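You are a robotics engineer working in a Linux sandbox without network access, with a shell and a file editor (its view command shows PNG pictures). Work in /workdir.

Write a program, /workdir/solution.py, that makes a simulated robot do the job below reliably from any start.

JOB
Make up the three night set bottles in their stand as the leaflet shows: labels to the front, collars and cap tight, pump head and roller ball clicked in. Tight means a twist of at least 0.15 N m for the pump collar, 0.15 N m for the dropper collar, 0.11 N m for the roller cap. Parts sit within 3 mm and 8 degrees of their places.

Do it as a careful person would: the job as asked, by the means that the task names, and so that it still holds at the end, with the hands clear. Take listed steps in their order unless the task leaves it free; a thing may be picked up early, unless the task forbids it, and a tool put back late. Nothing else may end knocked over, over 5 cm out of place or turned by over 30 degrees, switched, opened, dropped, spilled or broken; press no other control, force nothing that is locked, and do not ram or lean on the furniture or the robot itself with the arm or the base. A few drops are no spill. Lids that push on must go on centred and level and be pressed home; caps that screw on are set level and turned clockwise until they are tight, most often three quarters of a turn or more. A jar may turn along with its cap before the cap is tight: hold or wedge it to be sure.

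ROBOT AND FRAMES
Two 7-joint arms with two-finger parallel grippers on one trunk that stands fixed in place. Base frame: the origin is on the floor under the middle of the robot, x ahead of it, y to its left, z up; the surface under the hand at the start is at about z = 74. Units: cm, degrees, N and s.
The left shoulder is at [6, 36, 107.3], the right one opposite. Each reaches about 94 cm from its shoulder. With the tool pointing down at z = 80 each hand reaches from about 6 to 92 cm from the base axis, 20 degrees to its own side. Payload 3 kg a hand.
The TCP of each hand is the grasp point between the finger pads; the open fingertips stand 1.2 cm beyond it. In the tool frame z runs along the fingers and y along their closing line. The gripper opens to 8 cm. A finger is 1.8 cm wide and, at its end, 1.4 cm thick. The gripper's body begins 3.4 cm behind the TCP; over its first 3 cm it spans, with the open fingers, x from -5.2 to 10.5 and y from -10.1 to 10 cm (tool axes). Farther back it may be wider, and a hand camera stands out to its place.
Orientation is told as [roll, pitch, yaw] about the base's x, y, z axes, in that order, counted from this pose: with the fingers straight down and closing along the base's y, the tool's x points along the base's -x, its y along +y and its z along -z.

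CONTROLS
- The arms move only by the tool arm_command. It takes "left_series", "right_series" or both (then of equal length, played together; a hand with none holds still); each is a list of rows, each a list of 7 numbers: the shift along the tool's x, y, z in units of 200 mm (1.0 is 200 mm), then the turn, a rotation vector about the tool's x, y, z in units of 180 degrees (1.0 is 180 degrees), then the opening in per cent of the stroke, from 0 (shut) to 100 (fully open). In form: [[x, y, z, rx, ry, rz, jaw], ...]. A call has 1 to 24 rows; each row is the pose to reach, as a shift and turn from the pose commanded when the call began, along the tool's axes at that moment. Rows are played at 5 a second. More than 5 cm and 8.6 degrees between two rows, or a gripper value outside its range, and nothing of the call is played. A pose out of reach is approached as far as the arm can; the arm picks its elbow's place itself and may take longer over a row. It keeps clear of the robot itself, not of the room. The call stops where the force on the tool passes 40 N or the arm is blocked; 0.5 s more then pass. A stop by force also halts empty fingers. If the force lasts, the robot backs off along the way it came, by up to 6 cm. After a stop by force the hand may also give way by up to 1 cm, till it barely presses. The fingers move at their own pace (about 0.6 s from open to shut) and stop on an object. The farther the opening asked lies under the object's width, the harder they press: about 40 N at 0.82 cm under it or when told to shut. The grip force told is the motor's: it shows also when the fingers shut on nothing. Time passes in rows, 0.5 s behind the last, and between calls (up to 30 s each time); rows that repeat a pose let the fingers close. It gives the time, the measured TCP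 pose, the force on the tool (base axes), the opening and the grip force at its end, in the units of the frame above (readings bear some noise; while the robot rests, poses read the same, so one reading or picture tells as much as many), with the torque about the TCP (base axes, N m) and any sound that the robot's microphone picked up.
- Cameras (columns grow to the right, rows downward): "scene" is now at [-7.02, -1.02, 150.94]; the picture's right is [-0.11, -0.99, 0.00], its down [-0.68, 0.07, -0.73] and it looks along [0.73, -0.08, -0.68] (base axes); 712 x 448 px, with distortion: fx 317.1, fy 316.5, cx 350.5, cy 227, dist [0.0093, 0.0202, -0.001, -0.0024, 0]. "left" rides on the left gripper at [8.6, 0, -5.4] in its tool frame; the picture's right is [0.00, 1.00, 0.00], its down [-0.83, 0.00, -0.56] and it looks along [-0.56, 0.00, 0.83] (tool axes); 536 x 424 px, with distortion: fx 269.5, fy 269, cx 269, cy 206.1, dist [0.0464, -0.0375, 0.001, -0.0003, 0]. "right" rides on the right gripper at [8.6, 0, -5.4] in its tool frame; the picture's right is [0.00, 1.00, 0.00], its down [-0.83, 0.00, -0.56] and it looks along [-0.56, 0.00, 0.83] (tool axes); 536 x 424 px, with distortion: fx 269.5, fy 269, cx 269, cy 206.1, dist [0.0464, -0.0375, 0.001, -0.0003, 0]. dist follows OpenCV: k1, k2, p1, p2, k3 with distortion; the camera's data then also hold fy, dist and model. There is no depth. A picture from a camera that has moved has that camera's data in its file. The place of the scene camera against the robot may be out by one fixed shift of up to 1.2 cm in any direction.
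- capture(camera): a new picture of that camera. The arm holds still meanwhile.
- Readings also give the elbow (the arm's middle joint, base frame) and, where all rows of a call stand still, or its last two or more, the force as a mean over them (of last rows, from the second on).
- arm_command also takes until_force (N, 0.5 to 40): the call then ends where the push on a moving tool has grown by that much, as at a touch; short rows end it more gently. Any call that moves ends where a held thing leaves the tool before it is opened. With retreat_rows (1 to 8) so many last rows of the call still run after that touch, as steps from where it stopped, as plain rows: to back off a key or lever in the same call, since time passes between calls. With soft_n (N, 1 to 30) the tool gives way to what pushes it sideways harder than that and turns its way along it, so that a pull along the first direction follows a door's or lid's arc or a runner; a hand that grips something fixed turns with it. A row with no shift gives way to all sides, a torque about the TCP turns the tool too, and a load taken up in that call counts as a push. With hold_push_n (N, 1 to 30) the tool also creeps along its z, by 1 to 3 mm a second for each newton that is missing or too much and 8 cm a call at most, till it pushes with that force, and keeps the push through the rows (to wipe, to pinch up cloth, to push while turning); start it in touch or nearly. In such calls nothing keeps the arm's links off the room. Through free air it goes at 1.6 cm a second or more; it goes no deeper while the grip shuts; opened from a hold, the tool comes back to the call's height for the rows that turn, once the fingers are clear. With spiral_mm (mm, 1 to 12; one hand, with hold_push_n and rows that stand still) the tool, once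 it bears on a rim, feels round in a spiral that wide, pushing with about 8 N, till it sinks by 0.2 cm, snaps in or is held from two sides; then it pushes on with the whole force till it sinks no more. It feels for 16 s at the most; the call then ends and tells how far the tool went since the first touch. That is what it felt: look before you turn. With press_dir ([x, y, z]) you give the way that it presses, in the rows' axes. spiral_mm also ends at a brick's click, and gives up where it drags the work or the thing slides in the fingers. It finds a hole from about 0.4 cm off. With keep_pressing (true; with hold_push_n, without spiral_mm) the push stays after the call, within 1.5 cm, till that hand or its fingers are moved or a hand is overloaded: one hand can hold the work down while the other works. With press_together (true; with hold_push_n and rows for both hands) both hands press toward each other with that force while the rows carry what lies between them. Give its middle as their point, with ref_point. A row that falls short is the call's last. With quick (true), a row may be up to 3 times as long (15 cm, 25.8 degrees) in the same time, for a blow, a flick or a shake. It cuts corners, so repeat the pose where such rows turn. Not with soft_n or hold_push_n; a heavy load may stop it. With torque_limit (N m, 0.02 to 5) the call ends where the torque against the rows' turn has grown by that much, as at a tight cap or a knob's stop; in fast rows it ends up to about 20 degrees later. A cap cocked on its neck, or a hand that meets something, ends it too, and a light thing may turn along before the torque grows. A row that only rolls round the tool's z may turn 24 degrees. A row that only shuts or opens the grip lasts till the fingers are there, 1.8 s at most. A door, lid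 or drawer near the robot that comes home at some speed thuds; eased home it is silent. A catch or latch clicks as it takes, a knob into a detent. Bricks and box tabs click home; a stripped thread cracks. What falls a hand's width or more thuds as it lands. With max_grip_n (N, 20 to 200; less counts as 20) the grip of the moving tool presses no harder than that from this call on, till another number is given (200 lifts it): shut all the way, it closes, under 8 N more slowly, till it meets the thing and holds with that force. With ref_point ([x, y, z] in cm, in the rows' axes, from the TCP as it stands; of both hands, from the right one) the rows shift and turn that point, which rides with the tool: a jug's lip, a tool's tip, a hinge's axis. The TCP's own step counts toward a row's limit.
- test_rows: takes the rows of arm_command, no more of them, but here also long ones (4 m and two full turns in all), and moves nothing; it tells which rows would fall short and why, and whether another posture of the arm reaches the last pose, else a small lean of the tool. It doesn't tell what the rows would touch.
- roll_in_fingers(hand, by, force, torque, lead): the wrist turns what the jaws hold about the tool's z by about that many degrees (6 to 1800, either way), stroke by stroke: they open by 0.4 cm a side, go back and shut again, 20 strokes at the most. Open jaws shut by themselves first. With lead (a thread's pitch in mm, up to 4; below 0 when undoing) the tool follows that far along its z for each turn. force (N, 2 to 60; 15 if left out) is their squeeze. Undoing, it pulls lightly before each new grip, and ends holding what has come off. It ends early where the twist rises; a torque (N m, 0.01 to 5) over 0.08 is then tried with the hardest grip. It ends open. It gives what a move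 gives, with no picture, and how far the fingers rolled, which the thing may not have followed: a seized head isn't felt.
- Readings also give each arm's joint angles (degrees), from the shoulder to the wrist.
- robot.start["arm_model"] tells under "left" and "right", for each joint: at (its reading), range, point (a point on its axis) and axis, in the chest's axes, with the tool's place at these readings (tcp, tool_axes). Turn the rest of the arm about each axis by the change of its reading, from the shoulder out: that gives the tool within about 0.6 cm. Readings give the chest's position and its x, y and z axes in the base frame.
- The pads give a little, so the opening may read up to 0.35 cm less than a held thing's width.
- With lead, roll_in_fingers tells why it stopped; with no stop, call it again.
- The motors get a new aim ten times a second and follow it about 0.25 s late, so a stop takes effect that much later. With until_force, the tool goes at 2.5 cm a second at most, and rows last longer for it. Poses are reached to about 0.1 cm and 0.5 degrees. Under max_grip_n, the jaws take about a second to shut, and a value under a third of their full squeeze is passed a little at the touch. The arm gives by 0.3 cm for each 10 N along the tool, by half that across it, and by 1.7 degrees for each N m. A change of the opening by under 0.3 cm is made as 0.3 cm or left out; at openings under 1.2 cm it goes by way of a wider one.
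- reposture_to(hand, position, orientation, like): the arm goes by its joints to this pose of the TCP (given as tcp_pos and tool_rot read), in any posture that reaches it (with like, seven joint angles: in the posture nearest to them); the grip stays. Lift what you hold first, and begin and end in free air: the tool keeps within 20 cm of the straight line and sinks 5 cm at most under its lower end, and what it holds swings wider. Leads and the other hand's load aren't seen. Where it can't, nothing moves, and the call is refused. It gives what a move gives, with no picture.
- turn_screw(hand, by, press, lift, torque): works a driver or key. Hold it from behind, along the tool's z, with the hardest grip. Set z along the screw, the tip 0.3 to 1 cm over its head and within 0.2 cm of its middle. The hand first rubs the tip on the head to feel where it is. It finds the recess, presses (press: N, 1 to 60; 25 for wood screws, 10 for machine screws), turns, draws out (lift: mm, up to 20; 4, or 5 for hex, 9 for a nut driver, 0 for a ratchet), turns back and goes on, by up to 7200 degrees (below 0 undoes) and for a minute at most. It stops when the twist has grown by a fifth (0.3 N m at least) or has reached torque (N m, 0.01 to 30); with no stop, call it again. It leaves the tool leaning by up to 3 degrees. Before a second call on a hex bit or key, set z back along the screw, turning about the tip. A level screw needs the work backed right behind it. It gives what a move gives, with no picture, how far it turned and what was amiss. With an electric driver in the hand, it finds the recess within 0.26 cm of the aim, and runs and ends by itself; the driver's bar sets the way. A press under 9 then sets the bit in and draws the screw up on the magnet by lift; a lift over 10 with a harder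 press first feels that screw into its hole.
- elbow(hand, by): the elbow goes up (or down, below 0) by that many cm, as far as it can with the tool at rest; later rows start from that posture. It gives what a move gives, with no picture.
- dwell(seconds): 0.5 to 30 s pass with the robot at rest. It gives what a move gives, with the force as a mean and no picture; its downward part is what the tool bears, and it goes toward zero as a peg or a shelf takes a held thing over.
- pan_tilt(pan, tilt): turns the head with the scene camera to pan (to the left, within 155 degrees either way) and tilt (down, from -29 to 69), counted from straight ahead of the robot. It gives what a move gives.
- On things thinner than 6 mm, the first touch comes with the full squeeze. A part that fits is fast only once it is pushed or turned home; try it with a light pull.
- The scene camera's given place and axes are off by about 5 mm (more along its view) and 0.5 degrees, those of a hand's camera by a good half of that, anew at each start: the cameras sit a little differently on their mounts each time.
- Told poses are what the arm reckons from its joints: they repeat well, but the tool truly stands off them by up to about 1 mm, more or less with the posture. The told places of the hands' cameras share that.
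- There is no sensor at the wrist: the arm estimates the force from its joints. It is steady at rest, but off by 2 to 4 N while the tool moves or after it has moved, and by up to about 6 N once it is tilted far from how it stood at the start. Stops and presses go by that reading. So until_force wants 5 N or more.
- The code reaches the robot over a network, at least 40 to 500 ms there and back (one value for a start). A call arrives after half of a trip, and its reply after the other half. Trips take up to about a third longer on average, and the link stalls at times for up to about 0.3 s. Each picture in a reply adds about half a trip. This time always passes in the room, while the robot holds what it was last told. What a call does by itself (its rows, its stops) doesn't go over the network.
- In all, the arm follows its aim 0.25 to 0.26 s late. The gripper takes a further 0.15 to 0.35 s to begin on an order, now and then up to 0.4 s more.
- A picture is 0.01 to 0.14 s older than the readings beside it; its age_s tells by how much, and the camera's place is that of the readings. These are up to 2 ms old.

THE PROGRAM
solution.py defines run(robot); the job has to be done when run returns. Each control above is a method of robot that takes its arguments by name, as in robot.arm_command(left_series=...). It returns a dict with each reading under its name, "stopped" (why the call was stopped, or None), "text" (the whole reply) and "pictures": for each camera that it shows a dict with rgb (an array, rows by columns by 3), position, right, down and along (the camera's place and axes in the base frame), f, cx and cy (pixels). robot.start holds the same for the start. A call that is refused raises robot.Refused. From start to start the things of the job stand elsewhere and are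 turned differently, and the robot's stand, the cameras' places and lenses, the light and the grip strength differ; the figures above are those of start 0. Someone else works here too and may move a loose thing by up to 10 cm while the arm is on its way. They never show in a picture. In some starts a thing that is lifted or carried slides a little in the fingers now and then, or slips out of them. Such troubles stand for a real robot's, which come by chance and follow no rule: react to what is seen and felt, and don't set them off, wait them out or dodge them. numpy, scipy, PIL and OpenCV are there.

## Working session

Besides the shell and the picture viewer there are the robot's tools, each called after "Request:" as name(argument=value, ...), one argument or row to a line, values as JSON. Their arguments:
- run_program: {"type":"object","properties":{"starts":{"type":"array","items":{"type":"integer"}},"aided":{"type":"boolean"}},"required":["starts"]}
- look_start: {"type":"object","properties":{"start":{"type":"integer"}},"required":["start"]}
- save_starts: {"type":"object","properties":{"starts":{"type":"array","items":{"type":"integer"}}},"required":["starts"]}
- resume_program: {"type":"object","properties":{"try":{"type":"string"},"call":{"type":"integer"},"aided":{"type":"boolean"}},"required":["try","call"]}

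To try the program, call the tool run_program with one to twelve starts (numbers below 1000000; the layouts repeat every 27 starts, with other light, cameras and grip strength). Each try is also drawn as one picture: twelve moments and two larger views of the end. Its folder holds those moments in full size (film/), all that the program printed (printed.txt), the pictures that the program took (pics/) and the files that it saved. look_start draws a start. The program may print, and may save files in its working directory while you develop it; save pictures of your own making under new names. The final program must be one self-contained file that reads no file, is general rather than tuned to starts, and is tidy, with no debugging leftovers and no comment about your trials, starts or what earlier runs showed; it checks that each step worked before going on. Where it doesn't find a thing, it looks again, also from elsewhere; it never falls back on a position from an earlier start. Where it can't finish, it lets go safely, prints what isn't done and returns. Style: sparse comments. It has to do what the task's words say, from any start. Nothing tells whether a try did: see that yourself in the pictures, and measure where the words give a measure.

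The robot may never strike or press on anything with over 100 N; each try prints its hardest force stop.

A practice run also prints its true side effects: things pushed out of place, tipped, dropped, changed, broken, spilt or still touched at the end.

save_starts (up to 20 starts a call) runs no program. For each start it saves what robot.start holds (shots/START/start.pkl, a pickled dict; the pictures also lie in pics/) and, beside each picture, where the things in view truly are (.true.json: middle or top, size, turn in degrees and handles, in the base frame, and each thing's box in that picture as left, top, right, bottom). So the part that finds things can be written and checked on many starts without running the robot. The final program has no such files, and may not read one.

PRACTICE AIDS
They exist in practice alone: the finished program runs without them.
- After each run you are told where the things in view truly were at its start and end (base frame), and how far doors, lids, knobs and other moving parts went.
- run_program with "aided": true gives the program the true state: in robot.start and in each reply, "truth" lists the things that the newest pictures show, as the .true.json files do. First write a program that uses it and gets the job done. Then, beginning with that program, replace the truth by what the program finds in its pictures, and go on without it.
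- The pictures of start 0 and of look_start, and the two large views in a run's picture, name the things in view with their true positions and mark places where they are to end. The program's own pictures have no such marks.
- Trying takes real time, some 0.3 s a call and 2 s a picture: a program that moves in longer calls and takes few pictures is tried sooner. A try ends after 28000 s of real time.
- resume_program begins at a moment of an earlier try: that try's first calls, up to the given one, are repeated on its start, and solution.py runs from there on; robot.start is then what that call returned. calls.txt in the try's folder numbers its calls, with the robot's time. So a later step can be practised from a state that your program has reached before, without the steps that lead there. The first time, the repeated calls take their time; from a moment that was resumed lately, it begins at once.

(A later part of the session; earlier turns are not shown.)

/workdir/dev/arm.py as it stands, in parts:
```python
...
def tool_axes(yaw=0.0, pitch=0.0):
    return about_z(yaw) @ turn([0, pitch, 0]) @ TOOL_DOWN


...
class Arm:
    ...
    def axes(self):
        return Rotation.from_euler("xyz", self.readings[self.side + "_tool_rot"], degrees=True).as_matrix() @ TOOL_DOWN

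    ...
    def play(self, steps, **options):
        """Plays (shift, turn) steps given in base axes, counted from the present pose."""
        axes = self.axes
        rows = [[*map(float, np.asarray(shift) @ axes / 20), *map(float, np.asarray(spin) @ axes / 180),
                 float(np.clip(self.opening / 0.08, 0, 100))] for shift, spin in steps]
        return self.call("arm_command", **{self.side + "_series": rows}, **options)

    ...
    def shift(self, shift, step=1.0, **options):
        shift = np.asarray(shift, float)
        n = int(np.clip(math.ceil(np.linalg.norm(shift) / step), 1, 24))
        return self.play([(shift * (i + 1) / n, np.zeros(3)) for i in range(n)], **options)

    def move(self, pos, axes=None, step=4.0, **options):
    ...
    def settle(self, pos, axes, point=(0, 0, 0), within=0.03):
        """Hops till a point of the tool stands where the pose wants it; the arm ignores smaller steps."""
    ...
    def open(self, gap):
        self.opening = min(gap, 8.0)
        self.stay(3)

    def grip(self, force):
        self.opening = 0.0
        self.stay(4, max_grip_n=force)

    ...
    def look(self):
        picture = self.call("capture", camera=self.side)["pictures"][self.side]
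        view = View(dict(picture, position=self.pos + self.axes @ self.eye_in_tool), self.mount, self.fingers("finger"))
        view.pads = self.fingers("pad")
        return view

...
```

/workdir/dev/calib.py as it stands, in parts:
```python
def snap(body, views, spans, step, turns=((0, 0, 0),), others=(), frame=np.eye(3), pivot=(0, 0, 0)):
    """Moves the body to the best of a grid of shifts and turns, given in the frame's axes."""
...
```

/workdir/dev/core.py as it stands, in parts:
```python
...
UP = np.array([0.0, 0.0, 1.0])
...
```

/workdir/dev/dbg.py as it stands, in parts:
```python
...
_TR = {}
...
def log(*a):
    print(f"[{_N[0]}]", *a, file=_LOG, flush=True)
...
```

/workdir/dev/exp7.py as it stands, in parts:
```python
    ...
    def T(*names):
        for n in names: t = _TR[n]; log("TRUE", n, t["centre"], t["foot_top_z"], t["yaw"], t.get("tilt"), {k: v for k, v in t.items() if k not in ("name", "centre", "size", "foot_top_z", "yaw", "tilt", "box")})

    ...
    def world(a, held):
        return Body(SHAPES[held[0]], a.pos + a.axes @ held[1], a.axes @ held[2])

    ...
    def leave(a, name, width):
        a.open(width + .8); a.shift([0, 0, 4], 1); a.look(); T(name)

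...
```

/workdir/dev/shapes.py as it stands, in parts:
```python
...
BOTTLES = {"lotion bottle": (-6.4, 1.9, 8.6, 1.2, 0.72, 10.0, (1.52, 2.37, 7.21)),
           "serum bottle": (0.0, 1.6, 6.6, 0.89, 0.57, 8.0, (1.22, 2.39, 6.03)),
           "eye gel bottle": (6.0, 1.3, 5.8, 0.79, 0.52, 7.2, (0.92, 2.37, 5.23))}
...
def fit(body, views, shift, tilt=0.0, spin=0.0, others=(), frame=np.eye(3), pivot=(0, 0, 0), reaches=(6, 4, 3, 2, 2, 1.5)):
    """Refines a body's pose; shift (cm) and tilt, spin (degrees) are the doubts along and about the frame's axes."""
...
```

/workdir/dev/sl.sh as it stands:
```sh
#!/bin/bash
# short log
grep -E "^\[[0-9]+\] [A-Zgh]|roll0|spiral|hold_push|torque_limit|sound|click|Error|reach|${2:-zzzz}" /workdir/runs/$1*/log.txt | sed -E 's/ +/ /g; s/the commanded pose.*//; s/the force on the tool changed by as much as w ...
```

```bash
cd /workdir/dev; ./sl.sh 024 | cut -c1-170
```

```text
[5] PLAY (6.3, 0) tcp -0.01 depth 6.38 mouth -0.009 foot 0.014 stand 0.054 F [-0.4 0.6 -0.2] tilt 0 0
[7] PLAY (6.3, 0.15) tcp 0.16 depth 6.22 mouth 0.021 foot 0.014 stand 0.07 F [0.5 0.7 0.2] tilt 0 0
[9] PLAY (6.3, 0.3) tcp 0.25 depth 6.33 mouth 0.097 foot -0.001 stand 0.057 F [-0.5 -1.6 0.7] tilt 0 0
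[12] PLAY (6.3, -0.15) tcp -0.18 depth 6.29 mouth -0.001 foot -0.016 stand 0.051 F [-0.4 0.6 0.7] tilt 0 0
[14] PLAY (6.3, -0.3) tcp -0.23 depth 6.31 mouth -0.063 foot 0.034 stand 0.083 F [-0.9 0.1 -1.6] tilt 0 0
[17] PLAY (5.6, 0) tcp -0.01 depth 5.58 mouth 0.008 foot -0.017 stand 0.04 F [-0.5 -1.4 0.2] tilt 0 0
[19] PLAY (5.6, 0.15) tcp 0.19 depth 5.57 mouth -0.011 foot 0.013 stand 0.053 F [-0.4 -1.4 1.3] tilt 0 0
[21] PLAY (5.6, 0.3) tcp 0.33 depth 5.57 mouth 0.095 foot 0.007 stand 0.067 F [-0.6 -0.6 0.8] tilt 0 1
[24] PLAY (5.6, -0.15) tcp -0.16 depth 5.56 mouth -0.001 foot -0.02 stand 0.041 F [-0.7 -0.2 0.1] tilt 0 0
[26] PLAY (5.6, -0.3) tcp -0.35 depth 5.52 mouth -0.182 foot 0.019 stand 0.043 F [-0.2 0.8 1.8] tilt 0 1
[29] PLAY (4.5, 0) tcp -0.06 depth 4.5 mouth -0.007 foot 0.016 stand 0.053 F [-1. 0.6 -1.2] tilt 0 0
[31] PLAY (4.5, 0.3) tcp 0.31 depth 4.44 mouth 0.045 foot -0.005 stand 0.077 F [ 0.1 0.4 -0.5] tilt 0 0
[33] PLAY (4.5, 0.45) tcp 0.44 depth 4.6 mouth 0.202 foot -0.0 stand 0.044 F [-1.6 2.1 1.1] tilt 0 1
[35] PLAY (4.5, 0.6) tcp 0.58 depth 4.45 mouth 0.189 foot 0.051 stand 0.034 F [-1.2 -0.7 0.4] tilt 1 2
[38] PLAY (4.5, -0.3) tcp -0.23 depth 4.5 mouth 0.0 foot 0.036 stand 0.06 F [-1.8 -0.4 1.2] tilt 0 0
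[40] PLAY (4.5, -0.45) tcp -0.51 depth 4.48 mouth -0.222 foot 0.035 stand 0.061 F [-1. 0.9 1.1] tilt 0 1
[42] PLAY (4.5, -0.6) tcp -0.62 depth 4.5 mouth -0.022 foot 0.113 stand 0.049 F [-1. 1. 0.1] tilt 0 4
[45] PLAY (3, 0) tcp 0.03 depth 3.01 mouth 0.072 foot 0.055 stand 0.038 F [-1.3 -1.2 -0.3] tilt 0 0
[47] PLAY (3, 0.3) tcp 0.22 depth 3.02 mouth 0.037 foot 0.032 stand 0.047 F [-1.7 -1.2 0.7] tilt 0 0
[49] PLAY (3, 0.45) tcp 0.47 depth 2.95 mouth 0.181 foot 0.03 stand 0.045 F [-1. -0.3 1. ] tilt 0 1
[51] PLAY (3, 0.6) tcp 0.6 depth 3.02 mouth -0.04 foot -0.051 stand 0.047 F [-0.4 0.1 0.8] tilt 0 3
[54] PLAY (3, -0.3) tcp -0.25 depth 3.0 mouth 0.027 foot -0.005 stand 0.065 F [-0.6 2.5 -1.2] tilt 0 0
[56] PLAY (3, -0.45) tcp -0.54 depth 3.02 mouth -0.208 foot -0.012 stand 0.017 F [-1.6 -0.9 0.6] tilt 0 1
[58] PLAY (3, -0.6) tcp -0.57 depth 2.93 mouth 0.105 foot -0.078 stand 0.07 F [-0.1 1.6 2.8] tilt 0 3
[61] PLAY (2.2, 0) tcp -0.04 depth 2.17 mouth 0.046 foot 0.041 stand 0.049 F [-1.6 -0.8 -0.2] tilt 0 0
[63] PLAY (2.2, 0.3) tcp 0.24 depth 2.19 mouth 0.047 foot 0.046 stand 0.065 F [-0.8 -0.4 0.2] tilt 0 0
[65] PLAY (2.2, 0.45) tcp 0.45 depth 2.17 mouth 0.181 foot 0.006 stand 0.037 F [-2.4 1.3 1.3] tilt 0 1
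[67] PLAY (2.2, 0.6) tcp 0.62 depth 2.22 mouth -0.079 foot -0.035 stand 0.071 F [-3.1 1.7 0.9] tilt 0 2
[70] PLAY (2.2, -0.3) tcp -0.25 depth 2.22 mouth 0.005 foot -0.001 stand 0.05 F [-0.2 -0.8 2.3] tilt 0 0
[72] PLAY (2.2, -0.45) tcp -0.46 depth 2.25 mouth -0.199 foot 0.026 stand 0.062 F [ 0.4 -0.4 1.1] tilt 0 1
[74] PLAY (2.2, -0.6) tcp -0.63 depth 2.17 mouth -0.289 foot 0.022 stand 0.035 F [-2.1 0.9 3.1] tilt 0 2
[77] PLAY (1.6, 0) tcp 0.05 depth 1.61 mouth -0.023 foot -0.004 stand 0.017 F [1.2 0.1 0.3] tilt 0 0
[79] PLAY (1.6, 0.3) tcp 0.33 depth 1.56 mouth 0.03 foot 0.018 stand 0.076 F [-0.1 -0.5 0.9] tilt 0 0
[81] PLAY (1.6, 0.45) tcp 0.41 depth 1.64 mouth 0.01 foot 0.004 stand 0.057 F [-1.5 -1.5 1. ] tilt 0 0
[83] PLAY (1.6, 0.6) tcp 0.67 depth 1.57 mouth 0.004 foot -0.001 stand 0.055 F [-0.6 -0.4 1.3] tilt 1 0
[86] PLAY (1.6, -0.3) tcp -0.26 depth 1.65 mouth 0.006 foot -0.019 stand 0.027 F [0.1 0.5 0.9] tilt 0 0
[88] PLAY (1.6, -0.45) tcp -0.44 depth 1.51 mouth 0.014 foot 0.022 stand 0.041 F [ 0.8 -0.7 0.7] tilt 0 0
[90] PLAY (1.6, -0.6) tcp -0.6 depth 1.66 mouth -0.146 foot 0.009 stand 0.01 F [-0.1 -1. 0.9] tilt 1 1
[93] PLAY (0.8, 0) tcp -0.0 depth 0.84 mouth 0.013 foot 0.009 stand 0.071 F [-1.4 -0.3 1.5] tilt 0 0
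[95] PLAY (0.8, 0.3) tcp 0.32 depth 0.78 mouth 0.028 foot 0.026 stand 0.04 F [-0.4 0.3 1.2] tilt 0 0
[97] PLAY (0.8, 0.45) tcp 0.36 depth 0.82 mouth 0.0 foot -0.001 stand 0.05 F [-1.5 0.1 2.4] tilt 1 0
[99] PLAY (0.8, 0.6) tcp 0.6 depth 0.79 mouth 0.038 foot 0.003 stand 0.028 F [-0.6 -1.6 1.9] tilt 0 0
[102] PLAY (0.8, -0.3) tcp -0.26 depth 0.81 mouth 0.027 foot -0.002 stand 0.049 F [-1.1 0.8 0.1] tilt 0 0
[104] PLAY (0.8, -0.45) tcp -0.45 depth 0.7 mouth 0.038 foot 0.013 stand 0.048 F [-0.9 -1.7 -0.5] tilt 0 0
[106] PLAY (0.8, -0.6) tcp -0.58 depth 0.89 mouth -0.104 foot 0.0 stand 0.024 F [-0.6 -0.3 0.1] tilt 0 1
```

```bash
cd /workdir/dev
cat head5.py > exp7.py; cat >> exp7.py <<'E'
    a = L; sy = stand[a].yaw + 90; a.opening = 0
    a.shift([0, 0, .5]); a.settle(np.array([73.42, 10.55, 87.5]), a.axes); a.grip(100)
    A = tool_axes(sy)
    a.move([73.42, 10.55, 87.5], tool_axes(sy + 60))
    for f in (10, 20, 30, 30):
        for sgn in (-1, 1):
            r = a.play([(np.zeros(3), UP * sgn * 7 * (i + 1)) for i in range(24)], hold_push_n=f); a.look(); T("pump stem", "lotion bottle")
        if _TR["pump stem"]["foot_top_z"][0] < 77.2: break
    leave(a, "pump stem", 1.2)
E
./build.sh core.py shapes.py arm.py calib.py dbg.py exp7.py; grep -v capture ../runs/019*/log.txt | head -24 | cut -c1-220
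```

```text
[1]   200s l arm_1  p[73.44 10.51 87.73] r[0.0, 0.1, -4.4] F[-1.4, 0.2, 1.1] Tz0.05 g1.08/18.3
[2]   201s l arm_2  p[73.44 10.54 87.51] r[0.0, 0.1, -4.4] F[-0.2, -0.8, 1.0] Tz-0.12 g1.08/18.8
[3]   202s l arm_4 {'max_grip_n': 40} p[73.44 10.54 87.51] r[0.0, 0.1, -4.4] F[-0.2, -0.7, 1.0] Tz-0.13 g1.08/31.8
[4]   203s l arm_2  p[73.44 10.54 87.47] r[0.0, 0.1, -4.4] F[-0.9, -0.3, 2.5] Tz0.01 g1.08/31.9
[5]   204s l arm_2  p[73.45 10.54 87.51] r[0.0, 0.1, -4.4] F[0.3, 0.5, 0.6] Tz0.02 g1.08/31.8
[6]   205s l arm_2  p[73.45 10.55 87.49] r[0.0, 0.1, -4.4] F[-0.7, -1.6, 1.4] Tz0.1 g1.08/31.5
[7]   206s l arm_2  p[73.4  10.55 87.53] r[0.0, 0.1, -4.4] F[0.8, -1.0, 2.2] Tz0.12 g1.08/32.0
[8]   208s l arm_4 {'max_grip_n': 80} p[73.39 10.55 87.51] r[0.0, 0.1, -4.4] F[0.6, -1.0, 2.2] Tz0.11 g1.08/32.4
[9]   213s l arm_24  p[73.52 10.57 87.14] r[-0.2, -0.2, -4.3] F[0.0, 0.6, 33.3] Tz0.11 g1.08/31.7
[10] TRUE pump stem [73.5, 10.5, 83.1] [77.9, 88.3] -77.0 1 {}
[10] TRUE lotion bottle [73.4, 10.5, 79.8] [74.8, 84.8] -95.0 0 {}
[11]   214s l arm_5  p[73.52 10.57 87.14] r[-0.2, -0.1, -4.3] F[-0.1, 0.6, 33.5] Tz0.11 g1.08/31.9
[12] TRUE pump stem [73.5, 10.5, 83.1] [77.9, 88.3] -77.0 1 {}
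[13]   216s l arm_3  p[73.68 10.5  87.19] r[-0.1, -0.2, -4.3] F[-3.0, 1.8, 6.3] Tz0.06 g1.08/31.5 stops so far: 1, the hardest at 56 N stopped in row 2 (left hand): the force on the tool passed its limit at 56 N (the rea
[14] TRUE pump stem [73.6, 10.5, 83.1] [77.9, 88.4] -77.0 1 {}
[14] TRUE lotion bottle [73.4, 10.5, 79.8] [74.8, 84.9] -94.0 1 {}
[15]   218s l arm_3  p[73.69 10.52 87.2 ] r[-0.1, -0.2, -4.3] F[-1.4, 1.3, 1.4] Tz-0.04 g1.97/0.1 stops so far: 1, the hardest at 56 N
[16]   219s l arm_4  p[73.63 10.58 91.04] r[-0.1, -0.2, -4.3] F[-1.1, -1.0, -1.3] Tz-0.2 g1.97/0.0 stops so far: 1, the hardest at 56 N
[17] TRUE pump stem [73.5, 10.6, 83.1] [77.9, 88.4] -74.0 2 {}
[18]   220s l arm_2  p[73.65 10.54 94.93] r[-0.1, -0.2, -4.3] F[-1.0, -0.5, 0.9] Tz0.06 g7.99/0.1 stops so far: 1, the hardest at 56 N
[19]   223s l arm_10  p[68.62 37.73 89.61] r[-0.3, 0.0, -60.0] F[-0.6, -0.6, -0.2] Tz-0.05 g7.99/0.1 stops so far: 1, the hardest at 56 N
[21]   226s l arm_11  p[68.19 37.02 89.55] r[-0.1, 0.0, 0.0] F[-1.4, 0.5, 1.0] Tz-0.05 g7.99/0.1 stops so far: 1, the hardest at 56 N
[22] PICK pump collar share 0.7247544527053833 [69.057 36.983 74.408] d [ 0.057 -0.017 -0.004] -90.0000000000001
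[23]   228s l arm_1  p[69.   36.99 89.53] r[-0.1, 0.0, -0.1] F[-2.2, -1.4, 2.2] Tz-0.11 g4.59/0.0 stops so far: 1, the hardest at 56 N
```

Request:
resume_program(
  try="011_start3",
  call=128,
  aided=true,
)

```text
start 3: the program ran to its end; ended at 252 s after 23 calls; force stops 1, the hardest at 40 N; side effects: none; picture: runs/025_start3/film.png
truly, at the start (base frame, cm): bottle stand middle [72.9, 4.2, 75.4], turned -94.0 degrees; lotion bottle middle [76.0, 34.5, 79.4], turned -76.0 degrees; serum bottle middle [77.2, -14.7, 78.4], turned -104.0 degrees; eye gel bottle middle [76.0, 24.0, 78.0], turned -102.0 degrees; pump stem middle [76.5, 41.0, 79.8], turned -90.0 degrees; dropper pipette middle [79.5, -31.5, 79.2], turned -84.0 degrees; pump collar middle [69.0, 37.0, 75.3], turned -90.0 degrees; pump head middle [69.2, 27.8, 75.3], turned -20.0 degrees; dropper collar middle [70.6, -18.9, 75.3], turned -84.0 degrees; roller ball middle [72.6, -32.3, 75.7], turned -84.0 degrees; roller cap middle [75.2, -24.5, 76.0], turned -84.0 degrees; left serum tray middle [73.0, 31.5, 78.2], turned -90.0 degrees; right serum tray middle [75.0, -22.5, 77.3], turned -84.0 degrees
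truly, at the end (base frame, cm): bottle stand middle [72.9, 4.2, 75.4], turned -95.0 degrees; lotion bottle middle [73.4, 10.5, 79.8], turned -94.0 degrees; serum bottle middle [72.9, 4.2, 78.8], turned -94.0 degrees; eye gel bottle middle [72.5, -1.8, 78.4], turned -94.0 degrees; pump stem middle [73.5, 10.5, 83.1], turned -70.0 degrees; dropper pipette middle [79.5, -31.5, 79.2], turned -84.0 degrees; pump collar middle [69.0, 37.0, 75.3], turned -90.0 degrees; pump head middle [69.2, 27.8, 75.3], turned -20.0 degrees; dropper collar middle [70.6, -18.9, 75.3], turned -84.0 degrees; roller ball middle [72.6, -32.3, 75.7], turned -84.0 degrees; roller cap middle [75.2, -24.5, 76.0], turned -84.0 degrees; left serum tray middle [73.0, 31.5, 78.2], turned -90.0 degrees; night set leaflet middle [105.0, 15.0, 87.3], turned -88.0 degrees; right serum tray middle [75.0, -22.5, 77.3], turned -84.0 degrees
```

```bash
cd /workdir/dev; ./sl.sh 025 | cut -c1-220
```

```text
[5] 210s l arm_24 {'hold_push_n': 10} p[73.47 10.5 87.2 ] r[0.6, 0.3, -112.3] F[-4.0, -1.1, 9.9] Tz0.05 g1.08/31.7
[6] TRUE pump stem [73.6, 10.6, 83.1] [77.9, 88.4] 176.0 2
[6] TRUE lotion bottle [73.4, 10.6, 79.8] [74.8, 84.8] -96.0 0
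[7] 216s l arm_24 {'hold_push_n': 10} p[73.57 10.61 87.2 ] r[0.5, 0.4, 55.6] F[-2.1, 1.2, 9.8] Tz-0.1 g1.08/32.2
[8] TRUE pump stem [73.5, 10.6, 83.1] [77.9, 88.3] -19.0 1
[8] TRUE lotion bottle [73.4, 10.6, 79.8] [74.8, 84.8] -93.0 0
[9] 221s l arm_24 {'hold_push_n': 20} p[73.55 10.44 87.16] r[0.5, 0.5, -112.1] F[-7.0, 0.6, 18.8] Tz0.03 g1.08/31.7
[10] TRUE pump stem [73.6, 10.5, 83.1] [77.9, 88.3] 174.0 1
[10] TRUE lotion bottle [73.5, 10.5, 79.8] [74.8, 84.8] -95.0 1
[11] 227s l arm_24 {'hold_push_n': 20} p[73.6 10.62 87.16] r[0.3, 0.5, 55.7] F[-1.9, -0.1, 17.8] Tz-0.15 g1.11/32.3
[12] TRUE pump stem [73.5, 10.5, 83.1] [77.9, 88.3] -18.0 1
[12] TRUE lotion bottle [73.4, 10.5, 79.8] [74.8, 84.8] -94.0 0
[13] 232s l arm_24 {'hold_push_n': 30} p[73.54 10.41 87.14] r[0.1, 0.6, -112.4] F[-8.5, 1.2, 32.1] Tz-0.08 g1.05/32.4
[14] TRUE pump stem [73.6, 10.5, 83.1] [77.9, 88.3] 174.0 2
[14] TRUE lotion bottle [73.5, 10.5, 79.8] [74.8, 84.8] -95.0 1
[15] 237s l arm_24 {'hold_push_n': 30} p[73.8 10.57 87.2 ] r[0.0, 0.2, 5.5] F[-1.5, -1.6, 6.0] Tz-0.01 g1.11/31.7 stops so far: 1, the hardest at 40 N stopped in row 19 : the force on the tool passed its limit at 40 N (t
[16] TRUE pump stem [73.7, 10.5, 83.2] [77.9, 88.4] -69.0 2
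[16] TRUE lotion bottle [73.5, 10.5, 79.8] [74.8, 84.9] -94.0 1
[17] 242s l arm_24 {'hold_push_n': 30} p[73.93 10.4 87.16] r[0.3, 0.1, -162.3] F[-9.4, 4.0, 33.0] Tz0.04 g1.11/31.9 stops so far: 1, the hardest at 40 N
[18] TRUE pump stem [73.9, 10.5, 83.2] [77.9, 88.4] 123.0 2
[18] TRUE lotion bottle [73.6, 10.5, 79.8] [74.7, 84.9] -95.0 3
[19] 248s l arm_24 {'hold_push_n': 30} p[73.97 10.55 87.17] r[0.4, 0.0, 5.2] F[-8.2, 3.7, 29.2] Tz-0.03 g1.11/32.2 stops so far: 1, the hardest at 40 N
[20] TRUE pump stem [73.9, 10.5, 83.2] [77.9, 88.4] -69.0 1
[20] TRUE lotion bottle [73.6, 10.5, 79.8] [74.7, 84.9] -94.0 3
[23] TRUE pump stem [73.5, 10.5, 83.1] [77.9, 88.4] -70.0 3
```

```bash
cd /workdir/dev; grep -v capture ../runs/019*/log.txt | tail -42 | sed -E 's/stops so far: 1, the hardest at 56 N//' | cut -c1-260
```

```text
[25]   230s l arm_2  p[68.99 36.89 76.16] r[-0.1, 0.1, 0.3] F[-0.4, -0.6, -0.4] Tz-0.17 g4.59/0.0 
[26]   231s l arm_2  p[69.1  36.97 76.19] r[-0.1, 0.1, 0.3] F[-1.1, -1.3, 1.2] Tz-0.17 g4.59/0.1 
[27]   233s l arm_4 {'max_grip_n': 40} p[69.1  37.   76.19] r[-0.1, 0.1, 0.3] F[-1.3, -1.3, 1.3] Tz-0.17 g3.13/32.1 
[27] grasp [ 0.04  -0.014  1.782]
[28]   234s l arm_4  p[69.1  37.   78.15] r[-0.1, 0.1, 0.3] F[-1.0, -0.1, 2.2] Tz0.17 g3.13/32.3 
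[29]   237s l arm_9  p[69.06 37.02 97.05] r[-0.1, 0.1, 0.3] F[2.1, -1.6, -0.3] Tz-0.1 g3.13/32.4 
[30]   240s l arm_14  p[73.43 10.57 97.03] r[-0.2, 0.3, 75.3] F[-0.9, 0.0, 1.9] Tz-0.15 g3.13/32.1 
[31]   241s l arm_3  p[73.33 10.59 92.59] r[-0.1, 0.3, 75.9] F[1.1, -1.5, 0.1] Tz-0.07 g3.13/32.0 
[32] HELD pump collar moved [ 0.106 -0.009 -0.158] [ 0. -2.  0.] score 0.52 0.54 gap 3.13
[33]   243s l arm_3  p[73.4  10.63 90.71] r[0.0, -0.2, 75.9] F[-1.3, 0.0, 2.6] Tz-0.01 g3.13/32.3 
[34]   244s l arm_2  p[73.41 10.62 90.33] r[0.1, -0.2, 75.9] F[-2.4, -1.6, 1.0] Tz-0.03 g3.13/31.4 
[34] hover miss [-0.006  0.028  0.216]
[35]   246s l arm_9 {'until_force': 6} p[73.45 10.65 87.64] r[0.1, -0.2, 75.9] F[-0.6, -1.0, 2.3] Tz-0.01 g3.13/31.9 
[36]   251s l arm_19 {'until_force': 6} p[73.51 10.63 86.24] r[0.1, -0.2, 75.9] F[-0.5, -0.4, 2.8] Tz0.01 g3.13/31.8  stopped in row 19 (left hand): the force on the tool changed by as much as was asked; the commanded pose now lies on the row's line, as far al
[36] DOWN pump collar left 0.03
[37] TRUE pump collar [73.5, 10.5, 85.4] [84.4, 86.3] -14.0 0 {}
[38]   256s l arm_24 {'hold_push_n': 10, 'torque_limit': 0.4} p[73.47 10.52 86.21] r[0.4, -0.1, -164.3] F[-3.0, 1.4, 9.7] Tz-0.03 g3.13/32.0 
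[39] TRUE pump collar [73.6, 10.5, 85.3] [84.4, 86.3] 105.0 0 {}
[39] TRUE pump stem [73.6, 10.6, 83.1] [77.9, 88.3] -102.0 0 {}
[39] TRUE lotion bottle [73.5, 10.6, 79.8] [74.8, 84.9] -95.0 1 {}
[40]   258s l arm_3  p[73.55 10.49 86.2 ] r[0.3, -0.2, -164.4] F[-0.9, -0.1, -0.3] Tz0.07 g4.24/0.1 
[41]   263s l arm_21  p[73.47 10.57 85.69] r[0.5, -0.1, -44.4] F[-2.8, 1.7, 4.1] Tz-0.21 g4.24/0.1 
[42]   268s l arm_21  p[73.58 10.5  86.19] r[0.0, 0.1, 75.8] F[-2.4, 0.8, 0.7] Tz0.01 g4.24/0.1 
[43]   269s l arm_4 {'max_grip_n': 40} p[73.58 10.5  86.19] r[0.0, 0.1, 75.7] F[-2.5, 0.5, 0.5] Tz0.01 g3.13/32.2 
[44]   275s l arm_24 {'hold_push_n': 20, 'torque_limit': 0.4} p[73.67 10.5  85.97] r[0.2, 0.6, -164.0] F[-6.4, 3.4, 20.7] Tz0.23 g3.16/31.7 
[45] TRUE pump collar [73.6, 10.5, 85.3] [84.4, 86.3] -133.0 1 {}
[45] TRUE pump stem [73.7, 10.6, 83.1] [77.8, 88.3] -121.0 1 {}
[45] TRUE lotion bottle [73.5, 10.5, 79.8] [74.8, 84.9] -95.0 1 {}
[46]   278s l arm_3  p[73.76 10.51 86.03] r[0.2, 0.6, -164.0] F[-3.2, -0.7, -1.2] Tz0.04 g4.24/0.0 
[47]   282s l arm_21  p[73.54 10.54 84.88] r[-0.1, 1.3, -44.2] F[-1.2, 0.1, 2.8] Tz-0.15 g4.24/0.1 
[48]   287s l arm_21  p[73.74 10.54 85.96] r[-0.1, 0.3, 75.3] F[-0.7, -0.8, 0.4] Tz0.0 g4.24/0.1 
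[49]   289s l arm_4 {'max_grip_n': 40} p[73.73 10.52 85.96] r[-0.1, 0.3, 75.4] F[-0.5, -1.7, 0.2] Tz-0.06 g3.16/32.2 
[50]   292s l arm_24 {'hold_push_n': 28, 'torque_limit': 0.4} p[73.92 10.41 85.49] r[-0.5, 0.0, 20.8] F[-4.0, -1.3, 3.7] Tz-0.11 g3.1/30.5  stopped in row 6 (left hand): the torque grew by the amount asked; the commanded pose is now the measured one
[51] TRUE pump collar [73.9, 10.4, 85.3] [84.2, 86.3] -146.0 3 {}
[51] TRUE pump stem [73.9, 10.4, 83.0] [77.7, 88.2] -50.0 2 {}
[51] TRUE lotion bottle [73.6, 10.5, 79.9] [74.8, 85.0] -94.0 3 {}
[52]   293s l arm_3  p[73.92 10.44 85.38] r[-0.5, -0.1, 20.8] F[-1.2, -0.3, 0.3] Tz-0.04 g4.21/0.0 
[53]   296s l arm_10  p[73.95 10.42 85.37] r[0.0, 0.1, 75.8] F[-1.3, -0.3, 1.1] Tz0.15 g4.21/0.0 
[54]   298s l arm_4 {'max_grip_n': 40} p[73.92 10.41 85.38] r[0.3, 0.1, 75.8] F[-3.7, -0.6, 2.0] Tz-0.02 g3.13/32.2 
[55]   299s l arm_3  p[73.96 10.42 85.37] r[-0.2, -0.1, 75.8] F[-1.7, -1.0, 1.8] Tz-0.06 g4.02/0.1 
[56]   300s l arm_4  p[73.9  10.42 89.38] r[-0.2, -0.1, 75.8] F[0.8, 0.1, -1.0] Tz-0.09 g4.02/0.1 
[57] TRUE pump collar [73.4, 10.6, 85.2] [84.3, 86.1] -145.0 0 {}
```

```bash
cd /workdir/dev; cat head5.py > exp7.py; cat >> exp7.py <<'E'
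    a = L; sy = stand[a].yaw + 90; a.opening = 0
    a.shift([0, 0, .5]); a.settle(np.array([73.42, 10.55, 87.5]), a.axes); a.grip(60)
    A = tool_axes(sy); C = np.array([73.40, 10.55, 87.5])
    k = np.arange(130); pts = np.c_[np.cos(2.4 * k), np.sin(2.4 * k), 0 * k] * (.012 * np.sqrt(k))[:, None]
    for i, d in enumerate(pts):
        s = C + d - a.pos
        a.play([(s + UP * .3, np.zeros(3)), (s, np.zeros(3))]); p = a.pos
        r = a.shift([0, 0, -.65], .22)
        log("POKE", i, p[:2], a.pos, a.force[2])
        if a.pos[2] < 87.05: log("IN!"); break
    a.look(); T("pump stem")
    r = a.shift([0, 0, -1.0], .1, until_force=8); a.look(); T("pump stem")
    leave(a, "pump stem", 1.2)
E
./build.sh core.py shapes.py arm.py calib.py dbg.py exp7.py
```

```text
(no output)
```

Request:
resume_program(
  try="011_start3",
  call=128,
  aided=true,
)

```text
start 3: the program ran to its end; ended at 484 s after 269 calls; force stops 15, the hardest at 48 N; side effects: none; picture: runs/026_start3/film.png
truly, at the start (base frame, cm): bottle stand middle [72.9, 4.2, 75.4], turned -94.0 degrees; lotion bottle middle [76.0, 34.5, 79.4], turned -76.0 degrees; serum bottle middle [77.2, -14.7, 78.4], turned -104.0 degrees; eye gel bottle middle [76.0, 24.0, 78.0], turned -102.0 degrees; pump stem middle [76.5, 41.0, 79.8], turned -90.0 degrees; dropper pipette middle [79.5, -31.5, 79.2], turned -84.0 degrees; pump collar middle [69.0, 37.0, 75.3], turned -90.0 degrees; pump head middle [69.2, 27.8, 75.3], turned -20.0 degrees; dropper collar middle [70.6, -18.9, 75.3], turned -84.0 degrees; roller ball middle [72.6, -32.3, 75.7], turned -84.0 degrees; roller cap middle [75.2, -24.5, 76.0], turned -84.0 degrees; left serum tray middle [73.0, 31.5, 78.2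], turned -90.0 degrees; right serum tray middle [75.0, -22.5, 77.3], turned -84.0 degrees
truly, at the end (base frame, cm): bottle stand middle [73.0, 4.2, 75.4], turned -95.0 degrees; lotion bottle middle [73.5, 10.5, 79.8], turned -95.0 degrees; serum bottle middle [73.0, 4.1, 78.8], turned -95.0 degrees; eye gel bottle middle [72.5, -1.9, 78.4], turned -95.0 degrees; pump stem middle [73.6, 10.5, 83.1], turned -76.0 degrees; dropper pipette middle [79.5, -31.5, 79.2], turned -84.0 degrees; pump collar middle [69.0, 37.0, 75.3], turned -90.0 degrees; pump head middle [69.2, 27.8, 75.3], turned -20.0 degrees; dropper collar middle [70.6, -18.9, 75.3], turned -84.0 degrees; roller ball middle [72.6, -32.3, 75.7], turned -84.0 degrees; roller cap middle [75.2, -24.5, 76.0], turned -84.0 degrees; left serum tray middle [73.0, 31.5, 78.2], turned -90.0 degrees; night set leaflet middle [105.0, 15.0, 87.3], turned -88.0 degrees; right serum tray middle [75.0, -22.5, 77.3], turned -84.0 degrees
```

```bash
cd /workdir/dev; ./sl.sh 026 | cut -c1-220 | awk 'NR<6 || NR%12==0 || !/POKE/'; ./sl.sh 026 | tail -8
```

```text
[5] POKE 0 [73.45 10.53] [73.48 10.53 87.23] 7.8
[7] POKE 1 [73.33 10.56] [73.44 10.56 87.22] 14.6
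[9] POKE 2 [73.41 10.54] [73.47 10.52 87.21] 18.4
[11] POKE 3 [73.42 10.57] [73.46 10.55 87.19] 22.1
[13] POKE 4 [73.4 10.56] [73.47 10.54 87.14] 28.0
[27] POKE 11 [73.41 10.56] [73.43 10.56 87.15] 16.8
[51] POKE 23 [73.42 10.52] [73.46 10.51 87.15] 29.4
[75] POKE 35 [73.43 10.55] [73.43 10.56 87.12] 37.0
[99] POKE 47 [73.51 10.53] [73.49 10.53 87.15] 8.5
[123] POKE 59 [73.38 10.55] [73.39 10.55 87.16] 23.2
[147] POKE 71 [73.44 10.55] [73.48 10.54 87.16] 6.6
[171] POKE 83 [73.37 10.57] [73.42 10.56 87.18] 22.2
[195] POKE 95 [73.45 10.55] [73.45 10.56 87.15] 42.8
[219] POKE 107 [73.43 10.5 ] [73.46 10.51 87.19] 14.1
[243] POKE 119 [73.41 10.55] [73.45 10.54 87.17] 37.4
[264] TRUE pump stem [73.6, 10.5, 83.1] [77.9, 88.4] -78.0 2
[266] TRUE pump stem [73.7, 10.6, 83.1] [77.9, 88.4] -78.0 2
[269] TRUE pump stem [73.6, 10.5, 83.1] [77.9, 88.4] -76.0 2
[255] POKE 125 [73.43 10.54] [73.46 10.52 87.18] 29.9
[257] POKE 126 [73.44 10.56] [73.47 10.54 87.18] 33.6
[259] POKE 127 [73.41 10.56] [73.43 10.54 87.17] 37.6
[261] POKE 128 [73.46 10.51] [73.5 10.52 87.2 ] 6.2
[263] POKE 129 [73.44 10.66] [73.44 10.62 87.21] 10.2
[264] TRUE pump stem [73.6, 10.5, 83.1] [77.9, 88.4] -78.0 2
[266] TRUE pump stem [73.7, 10.6, 83.1] [77.9, 88.4] -78.0 2
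[269] TRUE pump stem [73.6, 10.5, 83.1] [77.9, 88.4] -76.0 2
```

```bash
cd /workdir/dev; python3 - <<'E'
s=open('exp7.py').read()
i=s.index('    for i, d in enumerate(pts):'); j=s.index('    a.look(); T("pump stem")\n    r = a.shift([0, 0, -1.0]')
s=s[:i]+'''    for i, d in enumerate(pts):
        s = C + d - a.pos
        a.play([(s + UP * .3, np.zeros(3)), (s, np.zeros(3))]); p = a.pos; f = a.force[2]
        r = a.shift([0, 0, -.6], .2)
        log("POKE", i, p, f, a.pos, a.force[2])
        if a.pos[2] < 87.05: log("IN!"); break
        a.shift([0, 0, .6], .6)
'''+s[j:]
open('exp7.py','w').write(s)
E
./build.sh core.py shapes.py arm.py calib.py dbg.py exp7.py
```

```text
(no output)
```

Request:
resume_program(
  try="011_start3",
  call=128,
  aided=true,
)

```text
start 3: the program ran to its end; ended at 583 s after 399 calls; force stops 0; side effects: none; picture: runs/027_start3/film.png
truly, at the start (base frame, cm): bottle stand middle [72.9, 4.2, 75.4], turned -94.0 degrees; lotion bottle middle [76.0, 34.5, 79.4], turned -76.0 degrees; serum bottle middle [77.2, -14.7, 78.4], turned -104.0 degrees; eye gel bottle middle [76.0, 24.0, 78.0], turned -102.0 degrees; pump stem middle [76.5, 41.0, 79.8], turned -90.0 degrees; dropper pipette middle [79.5, -31.5, 79.2], turned -84.0 degrees; pump collar middle [69.0, 37.0, 75.3], turned -90.0 degrees; pump head middle [69.2, 27.8, 75.3], turned -20.0 degrees; dropper collar middle [70.6, -18.9, 75.3], turned -84.0 degrees; roller ball middle [72.6, -32.3, 75.7], turned -84.0 degrees; roller cap middle [75.2, -24.5, 76.0], turned -84.0 degrees; left serum tray middle [73.0, 31.5, 78.2], turned -90.0 degrees; right serum tray middle [75.0, -22.5, 77.3], turned -84.0 degrees
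truly, at the end (base frame, cm): bottle stand middle [72.9, 4.2, 75.4], turned -94.0 degrees; lotion bottle middle [73.3, 10.6, 79.8], turned -94.0 degrees; serum bottle middle [72.9, 4.2, 78.8], turned -94.0 degrees; eye gel bottle middle [72.5, -1.8, 78.4], turned -94.0 degrees; pump stem middle [73.4, 10.6, 83.1], turned -81.0 degrees; dropper pipette middle [79.5, -31.5, 79.2], turned -84.0 degrees; pump collar middle [69.0, 37.0, 75.3], turned -90.0 degrees; pump head middle [69.2, 27.8, 75.3], turned -20.0 degrees; dropper collar middle [70.6, -18.9, 75.3], turned -84.0 degrees; roller ball middle [72.6, -32.3, 75.7], turned -84.0 degrees; roller cap middle [75.2, -24.5, 76.0], turned -84.0 degrees; left serum tray middle [73.0, 31.5, 78.2], turned -90.0 degrees; night set leaflet middle [105.0, 15.0, 87.3], turned -88.0 degrees; right serum tray middle [75.0, -22.5, 77.3], turned -84.0 degrees
```

```bash
cd /workdir/dev; ./sl.sh 027 | cut -c1-220 | awk 'NR<6 || NR%12==0'; ./sl.sh 027 | tail -8
```

```text
[5] POKE 0 [73.45 10.53 87.54] 2.2 [73.47 10.52 87.23] 6.1
[8] POKE 1 [73.43 10.61 87.54] 2.7 [73.49 10.55 87.23] 4.9
[11] POKE 2 [73.32 10.62 87.55] 3.0 [73.39 10.58 87.25] 7.1
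[14] POKE 3 [73.43 10.58 87.56] 3.0 [73.46 10.54 87.23] 5.4
[17] POKE 4 [73.33 10.62 87.51] 3.2 [73.4 10.6 87.25] 6.4
[38] POKE 11 [73.38 10.59 87.52] -0.1 [73.42 10.55 87.21] 6.6
[74] POKE 23 [73.47 10.55 87.54] 1.1 [73.5 10.53 87.21] 7.4
[110] POKE 35 [73.29 10.63 87.45] 1.9 [73.39 10.58 87.26] 7.0
[146] POKE 47 [73.44 10.53 87.5 ] 0.2 [73.5 10.52 87.17] 5.8
[182] POKE 59 [73.32 10.54 87.56] 1.4 [73.41 10.57 87.24] 5.8
[218] POKE 71 [73.45 10.63 87.45] 0.6 [73.49 10.55 87.21] 7.0
[254] POKE 83 [73.33 10.51 87.46] 1.7 [73.43 10.5 87.19] 5.5
[290] POKE 95 [73.4 10.69 87.56] 2.3 [73.37 10.68 87.25] 5.7
[326] POKE 107 [73.46 10.45 87.55] 2.9 [73.5 10.5 87.19] 8.2
[362] POKE 119 [73.32 10.58 87.57] 0.8 [73.3 10.57 87.25] 5.7
[396] TRUE pump stem [73.4, 10.6, 83.2] [78.0, 88.4] -80.0 0
[380] POKE 125 [73.43 10.46 87.5 ] 2.5 [73.45 10.52 87.19] 5.9
[383] POKE 126 [73.55 10.66 87.53] 1.5 [73.57 10.59 87.2 ] 7.2
[386] POKE 127 [73.29 10.53 87.56] 1.6 [73.3 10.52 87.22] 6.7
[389] POKE 128 [73.49 10.49 87.52] 2.0 [73.55 10.51 87.2 ] 9.1
[392] POKE 129 [73.36 10.74 87.51] 0.4 [73.41 10.6 87.23] 8.4
[394] TRUE pump stem [73.3, 10.7, 83.4] [78.2, 88.6] -80.0 1
[396] TRUE pump stem [73.4, 10.6, 83.2] [78.0, 88.4] -80.0 0
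[399] TRUE pump stem [73.4, 10.6, 83.1] [77.9, 88.4] -81.0 2
```

```bash
cd /workdir/dev; python3 - <<'E'
import re,numpy as np
R=[]
for l in open('../runs/027_start3/log.txt'):
    if 'POKE' in l: R.append([float(x) for x in re.findall(r'-?\d+\.?\d*',l.split('POKE')[1])])
R=np.array(R); print(R.shape)
x,y,z,F=R[:,5]-73.43,R[:,6]-10.55,R[:,7],R[:,8]
A=np.c_[np.ones(len(x)),x,y,x*x,y*y,x*y,F-6]
c=np.linalg.lstsq(A,z,rcond=None)[0]; print(c.round(3),(A@c-z).std(),z.std())
for k in (0,1):
    c=np.linalg.lstsq(np.c_[np.ones(len(x)),R[:,1]-73.4,R[:,2]-10.55],R[:,5+k],rcond=None)[0]; print(c.round(3))
for yy in np.arange(.15,-.16,-.05):
    print(f'{yy:5.2f}',' '.join((lambda m: f'{z[m].mean():.2f}' if m.any() else '  .  ')((abs(x-xx)<.026)&(abs(y-yy)<.026)) for xx in np.arange(-.15,.16,.05)))
E
```

```text
(130, 9)
[ 8.7223e+01 -1.0500e-01  2.5100e-01  6.0600e-01 -1.3340e+00 -2.0990e+00
 -1.0000e-03] 0.016802004034678325 0.021151608273234968
[73.457  0.715 -0.078]
[10.538 -0.039  0.532]
 0.15   .     .   87.25   .     .     .     .  
 0.10   .     .   87.24 87.23 87.22   .     .  
 0.05   .   87.26 87.25 87.23 87.21   .   87.20
-0.00 87.25 87.23 87.23 87.23 87.22 87.24 87.22
-0.05 87.22 87.23 87.20 87.20 87.20 87.21 87.22
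-0.10   .     .     .     .   87.20 87.21 87.19
-0.15   .     .     .     .     .   87.20   .  
```

```bash
cd /workdir/dev; cat head5.py > exp7.py; cat >> exp7.py <<'E'
    a = L; sy = stand[a].yaw + 90; a.opening = 0
    a.shift([0, 0, .5]); a.settle(np.array([73.47, 10.55, 87.5]), a.axes); a.grip(60)
    A = tool_axes(sy); S = stand[a]
    def see(name, C, D, tag):
        at, half, sh, neck, bore, H, _ = BOTTLES[name]; b = placed[name]
        v = a.look(); b.pos = S.world((at, 0, .8)); b.axes = S.axes.copy()
        ax = np.cross(UP, D)
        snap(b, [v], (0, 0, 0), .05, [ax * k for k in np.arange(-4, 4.1, .5)], [S], pivot=(0, 0, .5))
        sh = fit(b, [v], (.05, .05, 0), 3, 1, [S], pivot=(0, 0, 1), reaches=(3, 2, 2, 1.5))
        t = _TR["pump stem"]
        log("PLAY", name[:3], tag, "tcp %.2f" % ((a.pos - C) @ D), "depth %.2f" % (74.8 + H + 9.32 - a.pos[2]), "mouth %.3f" % ((b.world((0, 0, H)) - C) @ D), "foot %.3f" % ((b.pos - C) @ D), "F", a.force[2], "tilt", t["tilt"], _TR[name]["tilt"], round(sh, 2))
    def probe(name, C, D, depth, offs):
        P = C + UP * (74.8 + BOTTLES[name][5] + 9.32 - depth)
        def go(p): s = p - a.pos; a.play([(s + UP * .25, np.zeros(3)), (s, np.zeros(3))])
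        a.move(P, A, 1)
        for sgn in (1, -1):
            for off in offs: go(P + D * sgn * off); see(name, C, D, (depth, sgn * off))
            go(P)
    C = np.array([73.42, 10.55, 0]); Y = A[:, 1]
    for depth in (6.82, 6.7, 6.55, 6.3, 5.9, 5.5): probe("lotion bottle", C, Y, depth, (.15, .27))
    for depth in (1.7, 1.85, 2.0): probe("lotion bottle", C, Y, depth, (.47,))
    a.move(a.pos, tool_axes(sy + 45)); A = tool_axes(sy + 45)
    probe("lotion bottle", C, A[:, 1], 2.6, (.35, .45, .55))
    a.move(a.pos, tool_axes(sy - 45)); A = tool_axes(sy - 45)
    probe("lotion bottle", C, A[:, 1], 2.6, (.35, .45, .55))
    A = tool_axes(sy); a.move([*C[:2], 96], A, 1)
    C = S.world((0, 0, 0)); C[2] = 0; a.move([*C[:2], 96], A); a.move([*C[:2], 93], A); a.settle(C + UP * 92.6, A)
    for depth in (.8, 2.2, 3, 4.4): probe("serum bottle", C, Y, depth, (.35, .5))
    for depth in (6, 7.3): probe("serum bottle", C, Y, depth, (.1, .2))
E
./build.sh core.py shapes.py arm.py calib.py dbg.py exp7.py
```

```text
(no output)
```

Request:
resume_program(
  try="011_start3",
  call=128,
  aided=true,
)

```text
start 3: the program ran to its end; ended at 339 s after 197 calls; force stops 0; side effects: lotion engine is still touched; picture: runs/028_start3/film.png
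truly, at the start (base frame, cm): bottle stand middle [72.9, 4.2, 75.4], turned -94.0 degrees; lotion bottle middle [76.0, 34.5, 79.4], turned -76.0 degrees; serum bottle middle [77.2, -14.7, 78.4], turned -104.0 degrees; eye gel bottle middle [76.0, 24.0, 78.0], turned -102.0 degrees; pump stem middle [76.5, 41.0, 79.8], turned -90.0 degrees; dropper pipette middle [79.5, -31.5, 79.2], turned -84.0 degrees; pump collar middle [69.0, 37.0, 75.3], turned -90.0 degrees; pump head middle [69.2, 27.8, 75.3], turned -20.0 degrees; dropper collar middle [70.6, -18.9, 75.3], turned -84.0 degrees; roller ball middle [72.6, -32.3, 75.7], turned -84.0 degrees; roller cap middle [75.2, -24.5, 76.0], turned -84.0 degrees; left serum tray middle [73.0, 31.5, 78.2], turned -90.0 degrees; right serum tray middle [75.0, -22.5, 77.3], turned -84.0 degrees
truly, at the end (base frame, cm): bottle stand middle [72.9, 4.2, 75.4], turned -94.0 degrees; lotion bottle middle [73.4, 10.6, 79.8], turned -94.0 degrees; serum bottle middle [72.9, 4.2, 78.8], turned -94.0 degrees; eye gel bottle middle [72.5, -1.8, 78.4], turned -94.0 degrees; pump stem middle [73.0, 4.2, 80.7], turned -83.0 degrees; dropper pipette middle [79.5, -31.5, 79.2], turned -84.0 degrees; dropper collar middle [70.6, -18.9, 75.3], turned -84.0 degrees; roller ball middle [72.6, -32.3, 75.7], turned -84.0 degrees; roller cap middle [75.2, -24.5, 76.0], turned -84.0 degrees; right serum tray middle [75.0, -22.5, 77.3], turned -84.0 degrees; left serum tray middle [73.0, 31.5, 78.2], turned -90.0 degrees; night set leaflet middle [105.0, 15.0, 87.3], turned -88.0 degrees
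```

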